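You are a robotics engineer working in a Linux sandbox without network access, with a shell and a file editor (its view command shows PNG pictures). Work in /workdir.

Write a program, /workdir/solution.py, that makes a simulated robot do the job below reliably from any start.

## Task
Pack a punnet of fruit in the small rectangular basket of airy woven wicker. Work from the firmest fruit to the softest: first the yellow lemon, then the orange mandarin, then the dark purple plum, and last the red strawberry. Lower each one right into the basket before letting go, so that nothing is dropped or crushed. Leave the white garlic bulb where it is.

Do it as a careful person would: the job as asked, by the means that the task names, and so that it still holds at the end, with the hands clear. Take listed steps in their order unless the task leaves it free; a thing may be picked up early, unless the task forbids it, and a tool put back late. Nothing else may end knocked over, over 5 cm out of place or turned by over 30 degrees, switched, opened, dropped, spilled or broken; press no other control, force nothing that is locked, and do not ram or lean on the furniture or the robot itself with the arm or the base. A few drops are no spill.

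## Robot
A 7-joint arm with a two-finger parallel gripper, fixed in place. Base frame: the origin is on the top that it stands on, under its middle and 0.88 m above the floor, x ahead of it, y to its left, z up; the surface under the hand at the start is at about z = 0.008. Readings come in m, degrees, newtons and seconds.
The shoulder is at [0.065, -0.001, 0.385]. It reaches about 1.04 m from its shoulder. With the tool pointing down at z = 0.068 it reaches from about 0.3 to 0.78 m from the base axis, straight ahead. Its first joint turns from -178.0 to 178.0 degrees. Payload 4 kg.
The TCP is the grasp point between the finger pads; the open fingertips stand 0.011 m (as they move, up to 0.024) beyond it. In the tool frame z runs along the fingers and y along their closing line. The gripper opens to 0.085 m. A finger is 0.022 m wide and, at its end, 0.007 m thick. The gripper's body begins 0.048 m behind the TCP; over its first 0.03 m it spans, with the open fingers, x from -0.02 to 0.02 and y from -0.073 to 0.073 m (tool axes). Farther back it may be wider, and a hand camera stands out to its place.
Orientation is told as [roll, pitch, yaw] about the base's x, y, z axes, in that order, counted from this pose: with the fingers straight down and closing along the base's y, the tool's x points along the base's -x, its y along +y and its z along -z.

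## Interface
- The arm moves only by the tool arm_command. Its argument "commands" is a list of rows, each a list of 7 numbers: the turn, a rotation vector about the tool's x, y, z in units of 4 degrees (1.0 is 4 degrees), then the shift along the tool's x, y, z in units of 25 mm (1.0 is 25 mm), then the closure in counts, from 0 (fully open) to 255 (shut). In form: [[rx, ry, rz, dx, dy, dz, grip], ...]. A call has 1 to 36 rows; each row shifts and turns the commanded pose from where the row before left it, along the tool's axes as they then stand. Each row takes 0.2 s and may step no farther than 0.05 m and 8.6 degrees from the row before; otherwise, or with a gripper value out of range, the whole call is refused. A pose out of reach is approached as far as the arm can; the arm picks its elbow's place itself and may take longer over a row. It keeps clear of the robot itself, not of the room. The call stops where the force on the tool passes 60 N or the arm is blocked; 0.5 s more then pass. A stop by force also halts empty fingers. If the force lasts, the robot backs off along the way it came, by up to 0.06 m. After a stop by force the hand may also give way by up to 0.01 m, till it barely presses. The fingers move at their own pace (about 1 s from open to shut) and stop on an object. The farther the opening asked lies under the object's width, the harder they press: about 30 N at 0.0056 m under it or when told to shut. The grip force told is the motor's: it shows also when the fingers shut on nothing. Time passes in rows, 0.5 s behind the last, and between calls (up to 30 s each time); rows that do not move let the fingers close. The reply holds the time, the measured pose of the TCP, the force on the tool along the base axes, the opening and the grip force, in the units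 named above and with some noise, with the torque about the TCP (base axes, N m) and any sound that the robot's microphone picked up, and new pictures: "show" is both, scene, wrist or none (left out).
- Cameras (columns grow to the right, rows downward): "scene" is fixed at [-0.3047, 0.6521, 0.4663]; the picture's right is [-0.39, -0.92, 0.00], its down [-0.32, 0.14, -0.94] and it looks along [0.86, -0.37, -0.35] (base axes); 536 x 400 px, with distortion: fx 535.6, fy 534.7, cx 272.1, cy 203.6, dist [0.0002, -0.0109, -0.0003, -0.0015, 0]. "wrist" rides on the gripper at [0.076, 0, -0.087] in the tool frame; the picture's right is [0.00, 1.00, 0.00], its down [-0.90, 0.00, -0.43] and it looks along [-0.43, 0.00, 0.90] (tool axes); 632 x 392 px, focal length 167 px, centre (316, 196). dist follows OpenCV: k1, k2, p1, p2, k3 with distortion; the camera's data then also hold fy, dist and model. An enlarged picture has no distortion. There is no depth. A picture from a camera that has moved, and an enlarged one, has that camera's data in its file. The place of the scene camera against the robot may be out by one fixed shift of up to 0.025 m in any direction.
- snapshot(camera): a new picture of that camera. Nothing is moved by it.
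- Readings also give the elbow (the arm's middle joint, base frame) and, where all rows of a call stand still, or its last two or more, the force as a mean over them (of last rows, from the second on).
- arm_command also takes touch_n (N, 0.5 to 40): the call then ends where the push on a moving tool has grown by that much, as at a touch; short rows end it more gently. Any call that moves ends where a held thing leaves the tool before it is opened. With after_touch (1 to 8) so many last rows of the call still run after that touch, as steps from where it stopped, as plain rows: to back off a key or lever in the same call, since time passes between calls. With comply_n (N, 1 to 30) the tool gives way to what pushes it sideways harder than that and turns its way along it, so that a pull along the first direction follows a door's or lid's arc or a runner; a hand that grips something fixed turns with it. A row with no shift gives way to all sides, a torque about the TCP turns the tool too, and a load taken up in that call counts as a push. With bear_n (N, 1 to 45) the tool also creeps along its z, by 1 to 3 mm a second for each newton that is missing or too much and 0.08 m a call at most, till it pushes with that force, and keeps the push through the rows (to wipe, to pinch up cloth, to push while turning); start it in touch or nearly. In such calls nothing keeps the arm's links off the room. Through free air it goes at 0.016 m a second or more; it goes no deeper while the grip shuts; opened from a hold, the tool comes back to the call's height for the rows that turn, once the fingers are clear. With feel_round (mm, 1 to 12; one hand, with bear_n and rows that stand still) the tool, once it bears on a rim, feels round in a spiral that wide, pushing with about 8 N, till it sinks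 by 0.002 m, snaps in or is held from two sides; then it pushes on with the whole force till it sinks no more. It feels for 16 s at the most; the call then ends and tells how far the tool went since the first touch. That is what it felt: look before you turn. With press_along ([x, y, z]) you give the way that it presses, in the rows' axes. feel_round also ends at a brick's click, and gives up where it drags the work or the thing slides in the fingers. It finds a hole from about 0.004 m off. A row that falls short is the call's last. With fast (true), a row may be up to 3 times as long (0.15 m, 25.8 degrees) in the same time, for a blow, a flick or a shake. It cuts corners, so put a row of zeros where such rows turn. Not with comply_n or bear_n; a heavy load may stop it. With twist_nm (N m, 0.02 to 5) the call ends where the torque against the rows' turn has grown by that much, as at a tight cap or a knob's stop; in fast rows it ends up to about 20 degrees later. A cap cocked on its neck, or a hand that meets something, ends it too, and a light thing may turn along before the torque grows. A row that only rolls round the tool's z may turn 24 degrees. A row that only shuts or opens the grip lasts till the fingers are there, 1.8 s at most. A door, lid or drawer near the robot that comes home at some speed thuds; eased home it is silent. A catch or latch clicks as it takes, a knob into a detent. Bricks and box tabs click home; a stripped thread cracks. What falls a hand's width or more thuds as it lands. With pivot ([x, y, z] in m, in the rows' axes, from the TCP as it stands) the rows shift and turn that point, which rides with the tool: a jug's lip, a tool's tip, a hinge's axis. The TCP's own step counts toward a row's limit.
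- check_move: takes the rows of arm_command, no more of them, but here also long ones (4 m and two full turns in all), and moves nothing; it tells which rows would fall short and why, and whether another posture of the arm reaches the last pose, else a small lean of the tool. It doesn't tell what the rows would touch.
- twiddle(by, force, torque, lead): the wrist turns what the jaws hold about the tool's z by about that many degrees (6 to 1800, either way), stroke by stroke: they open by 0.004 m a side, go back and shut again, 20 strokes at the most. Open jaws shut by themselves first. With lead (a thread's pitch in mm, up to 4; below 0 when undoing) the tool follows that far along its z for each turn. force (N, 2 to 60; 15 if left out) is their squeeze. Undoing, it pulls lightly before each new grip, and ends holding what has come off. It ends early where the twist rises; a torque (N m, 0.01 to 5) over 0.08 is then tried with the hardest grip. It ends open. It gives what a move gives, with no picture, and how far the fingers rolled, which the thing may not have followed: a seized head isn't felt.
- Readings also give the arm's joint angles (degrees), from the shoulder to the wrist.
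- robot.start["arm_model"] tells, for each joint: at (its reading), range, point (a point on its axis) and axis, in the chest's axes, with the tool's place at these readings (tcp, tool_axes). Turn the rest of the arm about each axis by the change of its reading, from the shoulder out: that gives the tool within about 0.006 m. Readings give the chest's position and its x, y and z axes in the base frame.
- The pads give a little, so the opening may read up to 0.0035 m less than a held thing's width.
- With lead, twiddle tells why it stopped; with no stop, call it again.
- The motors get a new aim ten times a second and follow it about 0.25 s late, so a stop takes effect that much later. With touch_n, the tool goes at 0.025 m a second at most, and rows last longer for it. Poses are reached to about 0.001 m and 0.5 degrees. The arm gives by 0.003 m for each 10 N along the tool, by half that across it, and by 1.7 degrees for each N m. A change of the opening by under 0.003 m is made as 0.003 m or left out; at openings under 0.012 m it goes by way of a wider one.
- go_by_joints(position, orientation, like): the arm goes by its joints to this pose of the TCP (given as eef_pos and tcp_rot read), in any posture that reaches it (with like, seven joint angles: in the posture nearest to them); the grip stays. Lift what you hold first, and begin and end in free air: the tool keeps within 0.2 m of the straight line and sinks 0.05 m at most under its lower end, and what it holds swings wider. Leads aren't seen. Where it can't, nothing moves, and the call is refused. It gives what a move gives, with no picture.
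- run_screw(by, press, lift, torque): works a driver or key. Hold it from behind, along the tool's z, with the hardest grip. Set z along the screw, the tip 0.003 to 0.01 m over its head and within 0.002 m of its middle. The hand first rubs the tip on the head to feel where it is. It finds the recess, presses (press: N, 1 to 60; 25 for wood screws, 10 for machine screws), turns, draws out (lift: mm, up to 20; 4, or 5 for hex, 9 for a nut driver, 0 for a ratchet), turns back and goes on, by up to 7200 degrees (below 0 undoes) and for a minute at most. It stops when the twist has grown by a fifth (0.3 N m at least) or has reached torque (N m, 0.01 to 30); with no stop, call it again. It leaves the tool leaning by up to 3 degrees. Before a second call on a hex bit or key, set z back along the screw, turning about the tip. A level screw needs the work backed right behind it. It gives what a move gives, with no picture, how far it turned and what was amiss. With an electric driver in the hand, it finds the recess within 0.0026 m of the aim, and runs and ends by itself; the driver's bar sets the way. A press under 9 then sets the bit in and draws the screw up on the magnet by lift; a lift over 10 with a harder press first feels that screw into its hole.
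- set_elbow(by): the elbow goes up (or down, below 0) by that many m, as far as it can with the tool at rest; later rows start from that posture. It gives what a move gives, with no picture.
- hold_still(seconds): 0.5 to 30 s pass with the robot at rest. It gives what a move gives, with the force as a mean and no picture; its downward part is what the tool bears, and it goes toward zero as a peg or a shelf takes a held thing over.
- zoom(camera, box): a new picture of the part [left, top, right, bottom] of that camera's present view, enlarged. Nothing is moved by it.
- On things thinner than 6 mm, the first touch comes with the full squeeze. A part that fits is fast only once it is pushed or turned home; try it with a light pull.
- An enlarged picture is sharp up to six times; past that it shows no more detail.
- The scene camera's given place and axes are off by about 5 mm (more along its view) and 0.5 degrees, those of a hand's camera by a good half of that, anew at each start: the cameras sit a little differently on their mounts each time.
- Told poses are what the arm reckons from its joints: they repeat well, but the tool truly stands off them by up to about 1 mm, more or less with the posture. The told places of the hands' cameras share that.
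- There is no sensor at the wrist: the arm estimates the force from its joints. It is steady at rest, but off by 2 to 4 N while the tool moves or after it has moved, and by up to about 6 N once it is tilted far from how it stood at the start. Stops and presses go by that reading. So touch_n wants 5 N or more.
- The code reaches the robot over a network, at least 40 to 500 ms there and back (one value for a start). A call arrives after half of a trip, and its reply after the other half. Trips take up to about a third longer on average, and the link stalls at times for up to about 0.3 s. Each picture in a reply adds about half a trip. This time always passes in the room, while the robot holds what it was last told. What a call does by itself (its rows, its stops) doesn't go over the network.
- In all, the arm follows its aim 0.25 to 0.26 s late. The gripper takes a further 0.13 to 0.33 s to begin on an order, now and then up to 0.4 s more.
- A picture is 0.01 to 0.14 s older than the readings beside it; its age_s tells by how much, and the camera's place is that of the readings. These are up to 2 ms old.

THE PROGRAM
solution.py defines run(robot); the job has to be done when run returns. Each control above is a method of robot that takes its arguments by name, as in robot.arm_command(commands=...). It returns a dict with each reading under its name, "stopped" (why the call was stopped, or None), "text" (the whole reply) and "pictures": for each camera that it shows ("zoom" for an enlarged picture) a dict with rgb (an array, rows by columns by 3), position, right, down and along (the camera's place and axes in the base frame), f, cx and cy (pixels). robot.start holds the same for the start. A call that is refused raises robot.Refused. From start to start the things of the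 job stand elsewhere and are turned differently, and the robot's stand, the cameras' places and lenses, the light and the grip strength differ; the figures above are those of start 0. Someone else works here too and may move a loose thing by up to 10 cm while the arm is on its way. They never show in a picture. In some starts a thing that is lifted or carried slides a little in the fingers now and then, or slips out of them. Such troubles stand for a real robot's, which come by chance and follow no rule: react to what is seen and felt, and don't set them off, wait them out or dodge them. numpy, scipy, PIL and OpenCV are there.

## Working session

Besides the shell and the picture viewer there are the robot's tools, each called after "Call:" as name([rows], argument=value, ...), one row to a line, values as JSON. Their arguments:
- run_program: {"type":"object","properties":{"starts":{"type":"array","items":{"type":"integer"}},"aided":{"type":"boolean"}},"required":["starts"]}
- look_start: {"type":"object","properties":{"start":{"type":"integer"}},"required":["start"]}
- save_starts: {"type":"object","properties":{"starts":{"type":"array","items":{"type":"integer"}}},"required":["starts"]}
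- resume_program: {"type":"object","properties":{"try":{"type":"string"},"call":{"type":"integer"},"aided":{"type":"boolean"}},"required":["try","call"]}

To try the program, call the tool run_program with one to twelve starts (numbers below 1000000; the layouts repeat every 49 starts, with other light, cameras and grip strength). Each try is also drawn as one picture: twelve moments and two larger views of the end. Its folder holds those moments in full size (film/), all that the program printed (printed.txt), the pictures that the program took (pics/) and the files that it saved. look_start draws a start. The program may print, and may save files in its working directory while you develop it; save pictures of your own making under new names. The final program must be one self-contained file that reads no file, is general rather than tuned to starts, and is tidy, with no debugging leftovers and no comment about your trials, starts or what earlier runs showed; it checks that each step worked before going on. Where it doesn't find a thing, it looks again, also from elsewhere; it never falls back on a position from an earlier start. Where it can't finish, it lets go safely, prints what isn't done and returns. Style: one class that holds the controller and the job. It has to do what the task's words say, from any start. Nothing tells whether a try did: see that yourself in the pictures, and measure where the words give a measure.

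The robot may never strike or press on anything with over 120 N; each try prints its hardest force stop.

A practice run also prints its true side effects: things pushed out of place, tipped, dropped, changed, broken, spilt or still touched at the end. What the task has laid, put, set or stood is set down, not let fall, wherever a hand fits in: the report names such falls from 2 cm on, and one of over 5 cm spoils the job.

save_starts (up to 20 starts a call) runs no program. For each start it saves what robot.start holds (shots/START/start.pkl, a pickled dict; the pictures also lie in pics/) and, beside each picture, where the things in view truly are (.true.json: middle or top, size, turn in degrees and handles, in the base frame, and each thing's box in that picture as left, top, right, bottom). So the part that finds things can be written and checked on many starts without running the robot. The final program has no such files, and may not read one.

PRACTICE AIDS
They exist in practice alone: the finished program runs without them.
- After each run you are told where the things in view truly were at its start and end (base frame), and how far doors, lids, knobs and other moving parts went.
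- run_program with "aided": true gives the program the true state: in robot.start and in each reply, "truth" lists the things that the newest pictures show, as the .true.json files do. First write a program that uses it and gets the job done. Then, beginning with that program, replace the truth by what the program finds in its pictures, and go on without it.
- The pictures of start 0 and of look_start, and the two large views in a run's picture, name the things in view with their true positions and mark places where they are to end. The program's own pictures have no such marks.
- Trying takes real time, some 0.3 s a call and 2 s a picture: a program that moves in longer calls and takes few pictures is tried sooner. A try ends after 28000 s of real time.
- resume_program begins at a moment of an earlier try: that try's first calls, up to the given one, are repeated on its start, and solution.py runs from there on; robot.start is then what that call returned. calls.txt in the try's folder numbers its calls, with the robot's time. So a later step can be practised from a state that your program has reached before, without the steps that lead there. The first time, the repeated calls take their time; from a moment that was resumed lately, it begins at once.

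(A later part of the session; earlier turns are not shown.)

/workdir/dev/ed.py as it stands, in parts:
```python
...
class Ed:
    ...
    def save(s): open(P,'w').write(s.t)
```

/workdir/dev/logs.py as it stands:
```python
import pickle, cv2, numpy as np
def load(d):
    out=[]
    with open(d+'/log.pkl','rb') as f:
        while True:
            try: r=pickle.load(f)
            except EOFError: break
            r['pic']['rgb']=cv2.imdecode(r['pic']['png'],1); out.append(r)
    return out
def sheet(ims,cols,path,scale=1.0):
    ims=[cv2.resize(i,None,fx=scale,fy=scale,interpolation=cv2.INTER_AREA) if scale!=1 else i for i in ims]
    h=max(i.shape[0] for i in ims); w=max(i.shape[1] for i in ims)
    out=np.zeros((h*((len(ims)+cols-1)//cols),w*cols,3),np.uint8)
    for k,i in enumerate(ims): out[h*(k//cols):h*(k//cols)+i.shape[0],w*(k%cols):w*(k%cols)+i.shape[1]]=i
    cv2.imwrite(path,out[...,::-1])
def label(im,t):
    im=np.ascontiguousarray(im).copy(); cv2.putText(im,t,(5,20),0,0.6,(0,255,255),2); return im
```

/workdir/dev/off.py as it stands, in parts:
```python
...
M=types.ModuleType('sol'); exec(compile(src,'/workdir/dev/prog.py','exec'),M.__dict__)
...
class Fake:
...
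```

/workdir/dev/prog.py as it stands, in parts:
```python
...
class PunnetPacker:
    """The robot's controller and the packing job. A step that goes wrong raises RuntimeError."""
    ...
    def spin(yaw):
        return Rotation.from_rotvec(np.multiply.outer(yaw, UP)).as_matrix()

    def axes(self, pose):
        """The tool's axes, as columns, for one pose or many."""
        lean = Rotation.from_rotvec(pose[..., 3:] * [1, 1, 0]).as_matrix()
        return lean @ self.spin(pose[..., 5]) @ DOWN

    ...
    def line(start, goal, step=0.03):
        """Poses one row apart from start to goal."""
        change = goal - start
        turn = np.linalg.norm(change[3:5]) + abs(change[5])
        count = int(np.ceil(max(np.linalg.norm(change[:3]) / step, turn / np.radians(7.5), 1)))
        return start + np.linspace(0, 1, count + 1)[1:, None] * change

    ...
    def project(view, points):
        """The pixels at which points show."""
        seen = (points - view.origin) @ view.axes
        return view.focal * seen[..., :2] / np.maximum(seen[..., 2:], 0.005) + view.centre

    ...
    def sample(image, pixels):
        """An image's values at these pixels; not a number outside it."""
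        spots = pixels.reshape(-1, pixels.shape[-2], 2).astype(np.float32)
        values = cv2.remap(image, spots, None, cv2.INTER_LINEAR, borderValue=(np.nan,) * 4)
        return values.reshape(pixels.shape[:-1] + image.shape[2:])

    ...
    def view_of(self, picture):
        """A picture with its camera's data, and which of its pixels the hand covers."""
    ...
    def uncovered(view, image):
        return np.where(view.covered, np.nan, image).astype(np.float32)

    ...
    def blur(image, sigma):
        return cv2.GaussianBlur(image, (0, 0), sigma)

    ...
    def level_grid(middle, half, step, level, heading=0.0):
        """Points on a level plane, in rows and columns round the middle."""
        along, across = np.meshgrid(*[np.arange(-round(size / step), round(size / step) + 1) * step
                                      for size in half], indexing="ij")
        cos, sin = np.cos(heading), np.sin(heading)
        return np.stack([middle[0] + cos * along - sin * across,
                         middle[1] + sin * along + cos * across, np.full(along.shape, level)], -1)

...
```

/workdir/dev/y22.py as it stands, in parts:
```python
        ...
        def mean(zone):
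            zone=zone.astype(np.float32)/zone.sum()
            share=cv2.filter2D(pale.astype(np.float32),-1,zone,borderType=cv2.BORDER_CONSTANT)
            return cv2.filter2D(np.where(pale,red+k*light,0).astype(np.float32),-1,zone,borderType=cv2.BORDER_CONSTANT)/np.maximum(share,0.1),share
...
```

View /workdir/runs/033_start26/film.png

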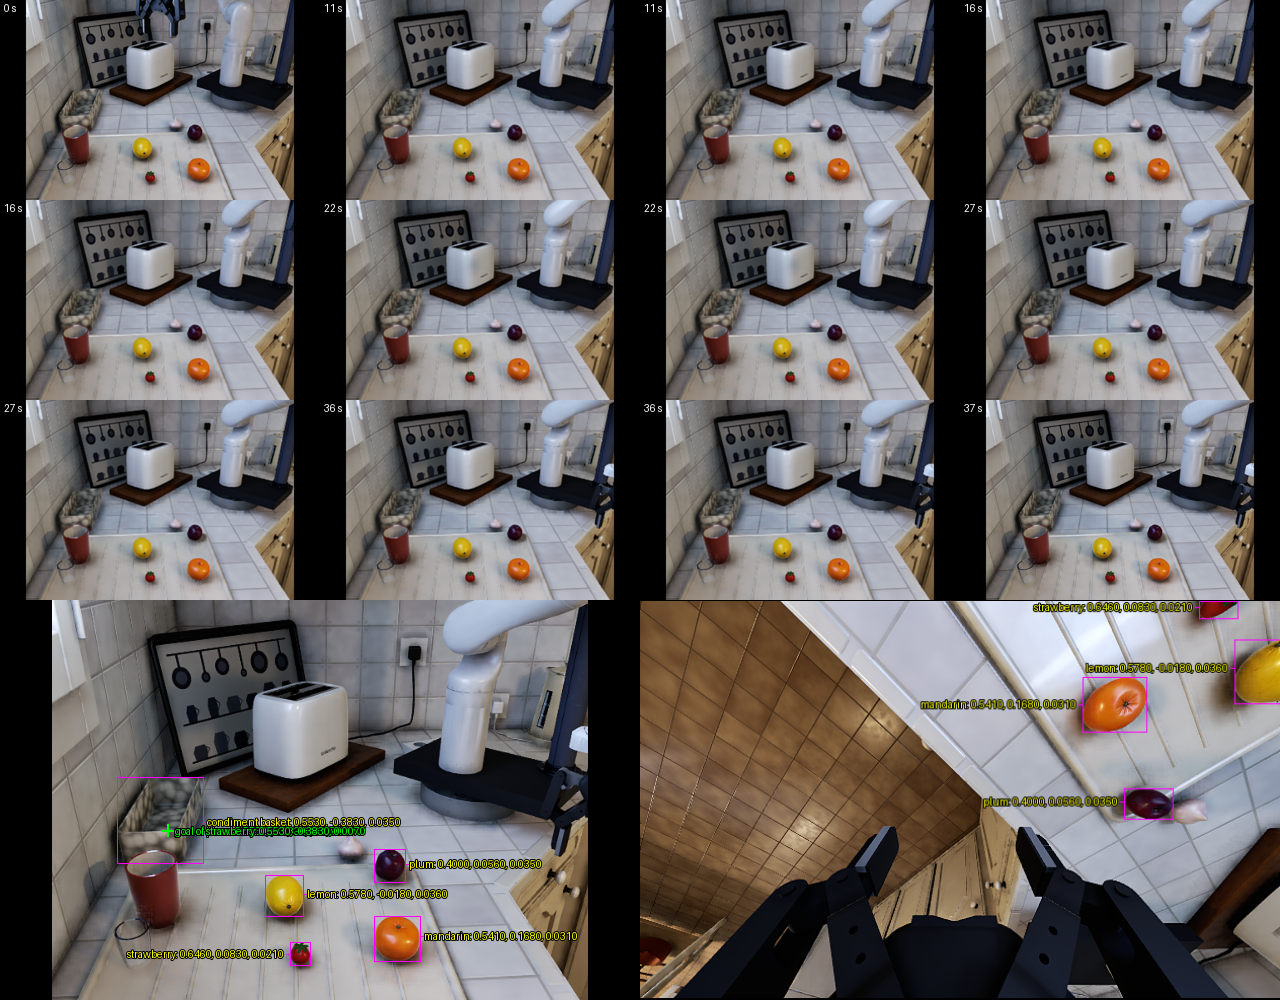

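Call:
save_starts(starts=[26,75,124,21,22,23,24,25,27,28,29,30,31,32])

```text
shots/26: start.pkl, pics/000_scene.true.json, pics/000_wrist.true.json
shots/75: start.pkl, pics/000_scene.true.json, pics/000_wrist.true.json
shots/124: start.pkl, pics/000_scene.true.json, pics/000_wrist.true.json
shots/21: start.pkl, pics/000_scene.true.json, pics/000_wrist.true.json
shots/22: start.pkl, pics/000_scene.true.json, pics/000_wrist.true.json
shots/23: start.pkl, pics/000_scene.true.json, pics/000_wrist.true.json
shots/24: start.pkl, pics/000_scene.true.json, pics/000_wrist.true.json
shots/25: start.pkl, pics/000_scene.true.json, pics/000_wrist.true.json
shots/27: start.pkl, pics/000_scene.true.json, pics/000_wrist.true.json
shots/28: start.pkl, pics/000_scene.true.json, pics/000_wrist.true.json
shots/29: start.pkl, pics/000_scene.true.json, pics/000_wrist.true.json
shots/30: start.pkl, pics/000_scene.true.json, pics/000_wrist.true.json
shots/31: start.pkl, pics/000_scene.true.json, pics/000_wrist.true.json
shots/32: start.pkl, pics/000_scene.true.json, pics/000_wrist.true.json
```

```bash
cd /workdir; python3 - <<'EOF'
import pickle,glob,numpy as np,json
np.set_printoptions(precision=3,suppress=True,linewidth=200)
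for d in sorted(glob.glob('shots/*'),key=lambda s:int(s.split('/')[1])):
    s=pickle.load(open(d+'/start.pkl','rb')); p=s['pictures']['scene']
    T={t['name']:t for t in json.load(open(d+'/pics/000_scene.true.json'))} if isinstance(json.load(open(d+'/pics/000_scene.true.json')),list) else None
    g=T and T.get('garlic',{}).get('centre')
    print(d[6:],np.array(s['eef_pos']),s['tcp_rot'],np.array(s['joint angles']).round().astype(int),'cam',np.array(p['position']),np.array(p['along']).round(2),round(p['f']),g)
print(s.keys()); print(p.keys())
EOF
```

```text
0 [0.182 0.512 0.292] [0.0, 0.0, 0.0] [ 78  35   2  80  -1  66 104] cam [-0.305  0.652  0.466] [ 0.86 -0.37 -0.35] 536 None
1 [0.374 0.046 0.39 ] [0.0, -0.1, 0.0] [-106  -31  -78  105  -30   82 -146] cam [0.084 1.101 0.555] [ 0.31 -0.82 -0.47] 438 None
2 [0.359 0.113 0.386] [0.0, 0.0, 0.0] [-44  16 -78 105  16  72 141] cam [-0.171  0.88   0.472] [ 0.66 -0.66 -0.36] 517 None
3 [0.373 0.05  0.308] [0.0, -0.1, 0.0] [  74   37   99  119  -39   72 -139] cam [-0.068  1.022  0.391] [ 0.6  -0.76 -0.24] 514 None
4 [0.469 0.217 0.296] [0.0, 0.0, -0.1] [  6  31 -34  92  19  63 135] cam [0.578 1.095 0.382] [-0.18 -0.94 -0.29] 508 None
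5 [0.369 0.073 0.292] [0.0, 0.0, -0.1] [-33  18 -57 118  19  54 146] cam [-0.535  1.     0.575] [ 0.79 -0.52 -0.33] 539 None
6 [0.363 0.1   0.33 ] [0.0, 0.0, 0.0] [-39  20 -72 113  21  62 138] cam [-0.35   0.533  0.539] [ 0.87 -0.24 -0.42] 518 None
7 [0.5   0.205 0.344] [0.0, -0.2, 0.0] [  1  32 -39  82  21  73 138] cam [0.041 1.094 0.534] [ 0.36 -0.83 -0.42] 511 None
8 [0.366 0.087 0.385] [0.0, 0.0, 0.0] [-50  18 -82 106  19  72 142] cam [-0.334  0.713  0.548] [ 0.83 -0.38 -0.41] 539 None
9 [0.366 0.321 0.287] [0.0, 0.0, 0.0] [ 40  26  -9  97   5  58 130] cam [-0.401  0.403  0.403] [ 0.95 -0.11 -0.28] 539 None
10 [0.359 0.111 0.283] [0.0, 0.0, 0.0] [-20  18 -50 118  17  51 141] cam [0.014 1.008 0.361] [ 0.37 -0.89 -0.26] 522 None
11 [0.326 0.326 0.309] [0.0, 0.0, 0.0] [ 46  21  -7 100   3  60 127] cam [-0.249  0.811  0.467] [ 0.78 -0.51 -0.36] 514 None
12 [0.174 0.426 0.367] [0.0, 0.0, 0.0] [ 72  20  -4  89   2  71 104] cam [-0.178  0.974  0.382] [ 0.63 -0.74 -0.23] 539 None
13 [0.37  0.064 0.296] [0.0, 0.1, 0.1] [-26  14 -45 117  13  53 155] cam [0.165 1.018 0.459] [ 0.25 -0.89 -0.38] 470 None
14 [0.427 0.335 0.324] [0.0, 0.0, 0.0] [ 35  30 -11  82   6  68 133] cam [0.322 1.142 0.357] [ 0.07 -0.96 -0.28] 480 None
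15 [0.267 0.378 0.29 ] [0.0, 0.0, 0.0] [ 55  24  -8  99   4  57 115] cam [-0.175  0.899  0.388] [ 0.75 -0.6  -0.27] 539 None
16 [0.366 0.058 0.28 ] [0.0, 0.0, 0.0] [-34  18 -55 120  19  51 148] cam [-0.021  1.38   0.717] [ 0.31 -0.85 -0.44] 539 None
17 [0.229 0.395 0.373] [0.0, 0.0, 0.0] [ 64  18  -3  90   1  71 112] cam [-0.584  0.911  0.397] [ 0.85 -0.5  -0.19] 539 None
18 [0.457 0.181 0.334] [0.0, 0.0, -0.1] [ -4  27 -41  93  19  67 138] cam [-0.308  0.742  0.548] [ 0.8  -0.43 -0.43] 502 None
19 [0.423 0.18  0.37 ] [0.0, 0.0, 0.0] [ -4  20 -41  94  14  71 140] cam [-0.257  0.668  0.368] [ 0.87 -0.43 -0.25] 539 None
21 [0.302 0.397 0.389] [0.1, -0.1, 0.0] [ 56  22  -3  82   1  76 120] cam [-0.385  0.529  0.486] [ 0.91 -0.2  -0.35] 539 None
22 [0.287 0.37  0.371] [0.0, -0.1, -0.1] [ 54  19  -5  90   2  71 120] cam [-0.643  0.493  0.581] [ 0.93 -0.19 -0.32] 539 None
23 [0.191 0.375 0.296] [0.0, 0.0, 0.0] [ 63  20 -10 105   4  56 105] cam [-0.198  0.807  0.494] [ 0.68 -0.6  -0.41] 465 None
24 [0.425 0.237 0.28 ] [0.0, 0.0, -0.1] [ 17  27 -22  99  12  57 136] cam [-0.229  0.742  0.558] [ 0.68 -0.58 -0.45] 480 None
25 [0.365 0.278 0.368] [0.0, 0.1, 0.0] [ 33  17 -12  94   4  70 134] cam [-0.415  0.676  0.374] [ 0.91 -0.34 -0.23] 539 None
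26 [0.521 0.004 0.383] [0.1, 0.0, 0.0] [-35  34 -62  82  30  82 153] cam [1.023 0.462 0.528] [-0.68 -0.59 -0.44] 510 None
27 [0.321 0.401 0.371] [0.0, -0.1, 0.0] [ 53  25  -6  81   2  74 121] cam [-0.331  0.566  0.36 ] [ 0.95 -0.25 -0.21] 488 None
28 [0.368 0.052 0.341] [0.1, -0.1, 0.0] [-108  -34  -82  113  -35   76 -143] cam [-0.088  0.973  0.544] [ 0.56 -0.72 -0.41] 520 None
29 [0.281 0.465 0.285] [0.0, 0.0, 0.0] [ 60  34  -8  82   5  64 112] cam [-0.369  0.624  0.422] [ 0.9  -0.32 -0.3 ] 538 None
30 [0.24  0.392 0.388] [0.1, 0.0, -0.1] [ 63  18  -4  88   1  74 114] cam [0.512 1.155 0.483] [-0.12 -0.91 -0.4 ] 483 None
31 [0.071 0.455 0.301] [0.0, 0.0, 0.0] [82 26 -9 94  4 61 87] cam [-0.477  1.085  0.583] [ 0.73 -0.6  -0.35] 539 None
32 [0.416 0.32  0.337] [0.0, 0.0, 0.0] [ 35  27 -11  85   5  69 134] cam [0.025 1.438 0.536] [ 0.26 -0.91 -0.31] 539 None
75 [0.482 0.251 0.336] [0.0, 0.0, 0.0] [ 13  31 -29  82  16  71 136] cam [1.018 0.494 0.473] [-0.68 -0.63 -0.37] 517 None
124 [ 0.497 -0.206  0.381] [0.0, 0.1, 0.1] [   0   28   41   80  -19   79 -138] cam [0.285 1.083 0.383] [ 0.17 -0.97 -0.17] 539 None
dict_keys(['stopped', 'text', 'time', 'eef_pos', 'tcp_rot', 'force', 'wrist_torque', 'grip_width', 'grasp_force', 'joint angles', 'elbow', 'chest position', 'chest axes', 'pictures', 'arm_model'])
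dict_keys(['position', 'right', 'down', 'along', 'f', 'cx', 'cy', 'fy', 'dist', 'model', 'age_s', 'rgb'])
```

```bash
cd /workdir; python3 - <<'EOF'
import pickle,numpy as np,cv2
rows=[]
for n in (26,75,21):
    s=pickle.load(open(f'shots/{n}/start.pkl','rb'))
    a=s['pictures']['scene']['rgb']; b=s['pictures']['wrist']['rgb']
    rows.append(np.hstack([cv2.resize(a,(536,392)),b]))
cv2.imwrite('pics/turned.png',np.vstack(rows)[...,::-1])
EOF
cat runs/033_start26/calls.txt | cut -c1-200 | head -20
```

```text
1 4.1 s arm_command
2 10.9 s go_by_joints
3 11.7 s arm_command
4 13.3 s arm_command
5 13.4 s zoom
6 16.3 s arm_command
7 17.1 s arm_command
8 17.2 s zoom
9 22.1 s arm_command
10 22.2 s zoom
11 27.5 s arm_command
12 27.6 s zoom
13 31.8 s arm_command
14 31.9 s zoom
15 35.8 s arm_command
16 36.6 s arm_command
```

View /workdir/pics/turned.png

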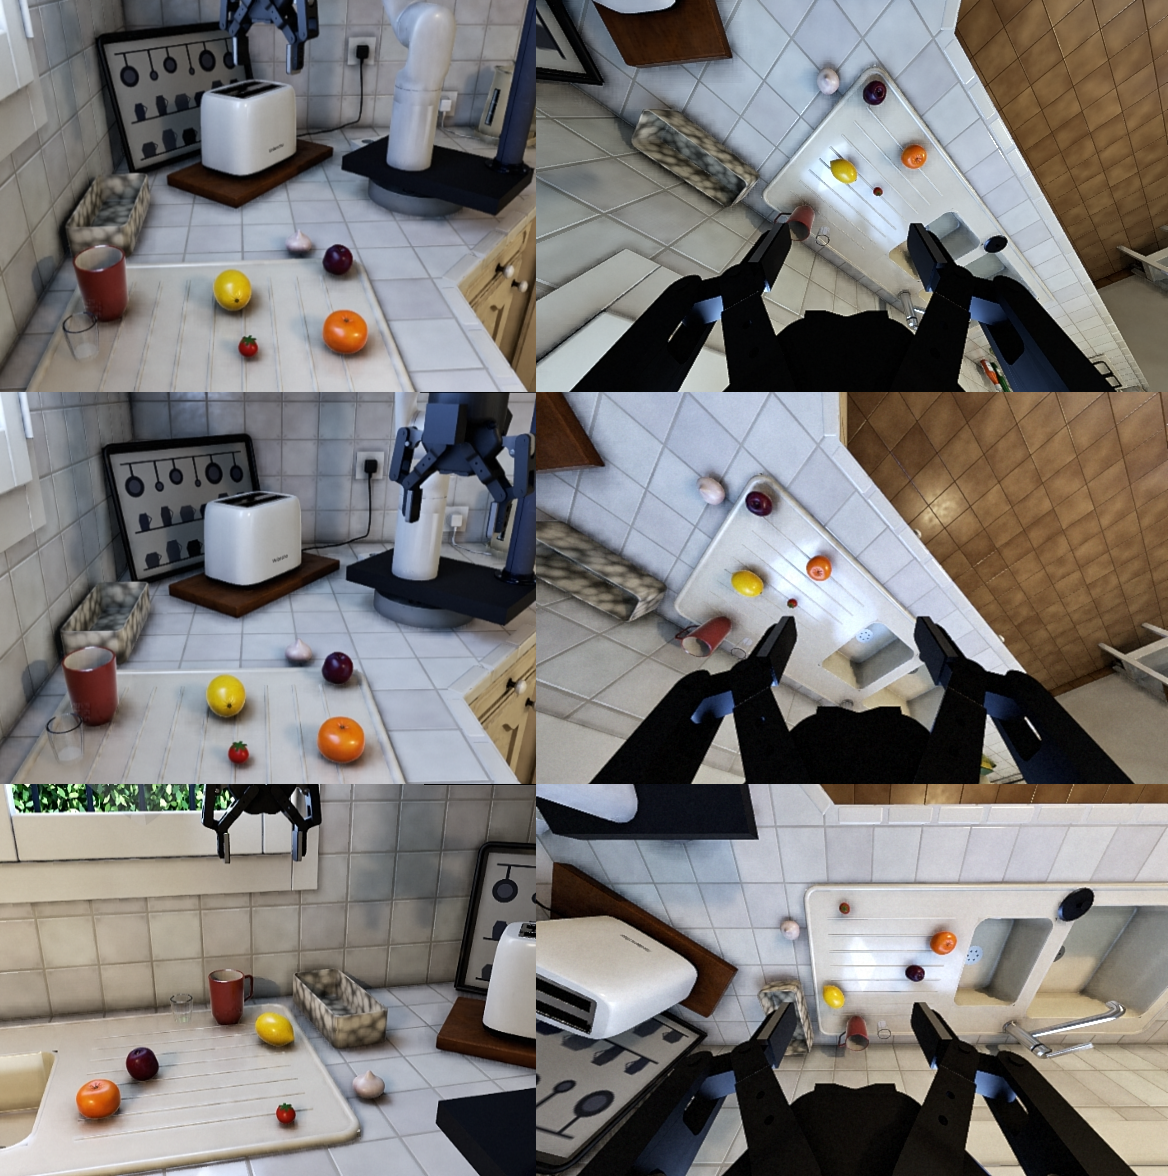

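```bash
cd /workdir/dev; cat > z1.py <<'EOF'
from off import *
acc=0;cnt=0;tiles=[]
for d in sorted(glob.glob('/workdir/shots/*'),key=lambda s:int(s.split('/')[-1])):
    n=int(d.split('/')[-1]); s=pickle.load(open(d+'/start.pkl','rb')); P=M.PunnetPacker(Fake(s)); v=P.view_of(s['pictures']['wrist'])
    th=-np.pi/4 if n%49==26 else 0
    g=P.level_grid([0.3,0.45],[0.55,0.85],0.002,0.004)@P.spin(th).T
    front=((g-v.origin)@v.axes[:,2])>0.02
    px=P.project(v,g); im=P.sample(v.rgb,px); cov=np.isnan(P.sample(P.uncovered(v,v.rgb[...,0]),px))|~front
    im[cov]=np.nan
    acc=acc+np.nan_to_num(im); cnt=cnt+np.isfinite(im)
    if n in (0,1,5,7,31,124):
        w=np.log((im[...,0]+12)/(im[...,2]+12)); w=w-np.nanmedian(w[200:450,300:550])
        tiles.append(cv2.resize(np.nan_to_num(np.clip(128+w*700,0,255),nan=0).astype(np.uint8),None,fx=.5,fy=.5,interpolation=cv2.INTER_AREA))
m=(acc/np.maximum(cnt,1)).astype(np.uint8)
m=cv2.resize(m,None,fx=1.5,fy=1.5,interpolation=cv2.INTER_CUBIC)
for x in np.arange(-0.2,0.85,0.1): cv2.putText(m,'%.1f'%x,(0,int((x+0.25)/0.002*1.5)+4),0,0.4,(255,0,0),1); cv2.line(m,(28,int((x+0.25)/0.002*1.5)),(40,int((x+0.25)/0.002*1.5)),(255,0,0))
for y in np.arange(-0.3,1.3,0.1): cv2.putText(m,'%.1f'%y,(int((y+0.4)/0.002*1.5)-10,12),0,0.4,(255,0,0),1); cv2.line(m,(int((y+0.4)/0.002*1.5),14),(int((y+0.4)/0.002*1.5),26),(255,0,0))
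cv2.imwrite('/workdir/pics/top_mean.png',m[...,::-1])
cv2.imwrite('/workdir/pics/top_warm.png',np.vstack([np.hstack(tiles[:3]),np.hstack(tiles[3:])]))
EOF
python3 z1.py
```

```text
(no output)
```

View /workdir/pics/top_mean.png

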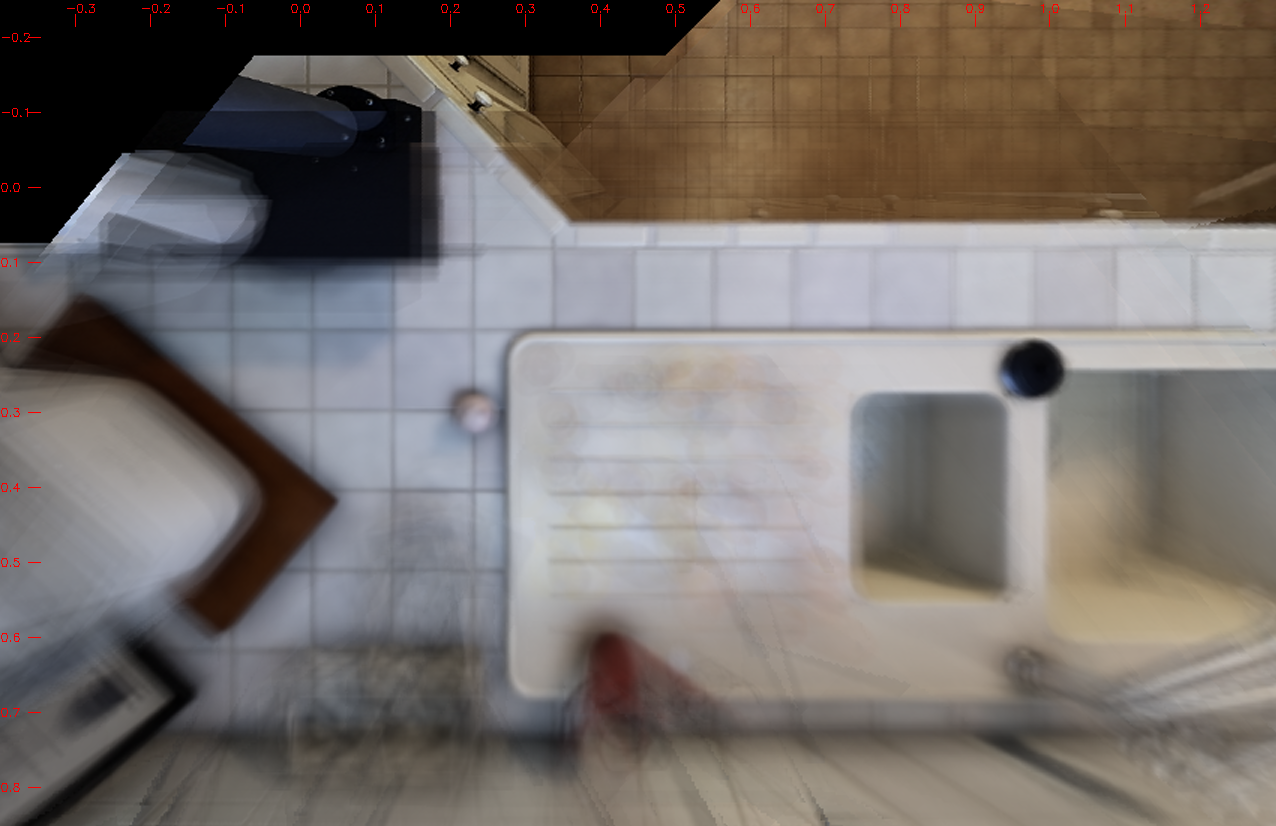

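View /workdir/pics/top_warm.png

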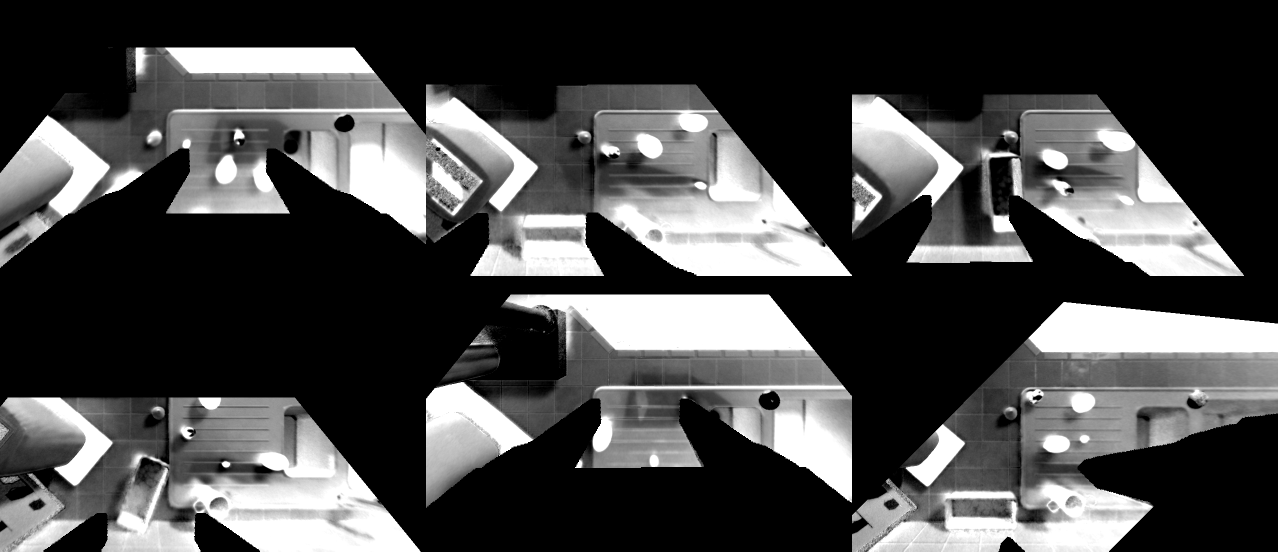

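```bash
cd /workdir/dev; cat > z2.py <<'EOF'
from off import *
def views():
    for d in sorted(glob.glob('/workdir/shots/*'),key=lambda s:int(s.split('/')[-1])):
        n=int(d.split('/')[-1]); s=pickle.load(open(d+'/start.pkl','rb')); P=M.PunnetPacker(Fake(s))
        yield P,P.view_of(s['pictures']['wrist']),(-np.pi/4 if n%49==26 else 0)
acc=0;cnt=0;step=0.002
for P,v,th in views():
    g=P.level_grid([0.35,0.6],[0.45,0.6],step,0.006)@P.spin(th).T
    im=P.sample(P.uncovered(v,np.log(v.rgb.mean(2)+12)),P.project(v,g)); im[((g-v.origin)@v.axes[:,2])<0.02]=np.nan
    G=np.tanh(np.array(np.gradient(P.blur(im,1.5)))/0.012)
    acc=acc+np.nan_to_num(G); cnt=cnt+np.isfinite(G)
m=acc/np.maximum(cnt,5); np.save('z2.npy',m)
out=[]
for k in range(2):
    a=cv2.cvtColor((128+127*m[k]).astype(np.uint8),cv2.COLOR_GRAY2RGB)
    for x in np.arange(0,0.8,0.1): cv2.putText(a,'%.1f-'%x,(0,int((x+0.1)/step)+4),0,0.4,(255,0,0),1)
    for y in np.arange(0.1,1.2,0.1): cv2.putText(a,'|%.1f'%y,(int(y/step)-2,12),0,0.4,(255,0,0),1)
    out.append(a)
cv2.imwrite('/workdir/pics/top_grad.png',np.hstack(out)[...,::-1])
from scipy.signal import find_peaks
def prof(k,lo,hi):
    o=(-0.1,0.0); sl=slice(int((lo-o[1-k])/step),int((hi-o[1-k])/step))
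    p=m[0][:,sl].mean(1) if k==0 else m[1][sl].mean(0)
    i=find_peaks(np.abs(p),height=0.4)[0]
    print('xy'[k],'edges over',lo,hi,[(round(o[k]+step*(j+(p[j-1]-p[j+1])/2/(p[j-1]-2*p[j]+p[j+1])),4),round(float(p[j]),2)) for j in i])
prof(0,0.35,0.66); prof(0,0.77,0.91); prof(0,1.04,1.18); prof(0,0.05,0.26); prof(1,0.31,0.52); prof(1,0.23,0.64)
EOF
python3 z2.py | sed 's/np.float64//g'
```

```text
x edges over 0.35 0.66 [((0.0478), 0.95), ((0.0777), -0.7), ((0.0879), 0.47), ((0.1819), -0.95), ((0.1954), 0.91), ((0.2063), -0.58), ((0.4001), -0.47), ((0.4125), 0.47), ((0.4461), -0.55), ((0.4565), 0.57), ((0.4908), -0.63), ((0.5372), -0.54), ((0.5592), -0.44), ((0.5813), -0.55), ((0.6788), -0.45), ((0.7067), -0.46), ((0.7131), -0.45), ((0.7419), 0.76), ((0.7536), 0.83)]
x edges over 0.77 0.91 [((-0.0343), -0.4), ((0.0473), 0.94), ((0.0759), -0.64), ((0.0867), 0.57), ((0.1832), -0.95), ((0.1956), 0.93), ((0.2126), 0.47), ((0.273), -0.99), ((0.5315), 0.76), ((0.5453), 0.82), ((0.68), -0.79), ((0.7131), -0.96), ((0.7419), 0.86), ((0.7521), 0.87)]
x edges over 1.04 1.18 [((0.0429), 0.61), ((0.0478), 0.77), ((0.0742), -0.54), ((0.1817), -0.91), ((0.1951), 0.81), ((0.2104), 0.68), ((0.2431), -1.0), ((0.5243), 0.44), ((0.5411), 0.42), ((0.6065), -0.56), ((0.6497), -0.43), ((0.7142), -0.56), ((0.7362), 0.61), ((0.7484), 0.44), ((0.7546), 0.48)]
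x edges over 0.05 0.26 [((0.0913), 0.54), ((0.0978), 0.5), ((0.104), 0.46), ((0.1841), -0.82), ((0.1958), 0.76), ((0.2913), -0.46), ((0.3017), 0.79), ((0.3972), -0.81), ((0.4076), 0.58), ((0.5035), -0.51), ((0.5139), 0.53), ((0.58), -0.53), ((0.5985), -0.57), ((0.602), -0.56), ((0.6221), 0.42), ((0.7163), -0.58), ((0.7435), 0.66), ((0.7538), 0.56)]
y edges over 0.31 0.52 [((0.0044), 0.51), ((0.0245), 0.78), ((0.118), -0.65), ((0.1292), 0.52), ((0.2355), 0.56), ((0.2633), -0.78), ((0.2795), 0.87), ((0.7325), -0.66), ((0.7416), -0.5), ((0.7501), -0.47), ((0.7543), -0.49), ((0.7628), -0.49), ((0.7795), -0.41), ((0.8479), 0.46), ((0.9399), 0.88), ((0.9911), -0.72), ((1.0922), -0.4), ((1.1113), -0.47), ((1.1523), 0.5), ((1.1678), 0.44)]
y edges over 0.23 0.64 [((0.0235), 0.69), ((0.1178), -0.55), ((0.1289), 0.47), ((0.2355), 0.51), ((0.2636), -0.74), ((0.2792), 0.9)]
```

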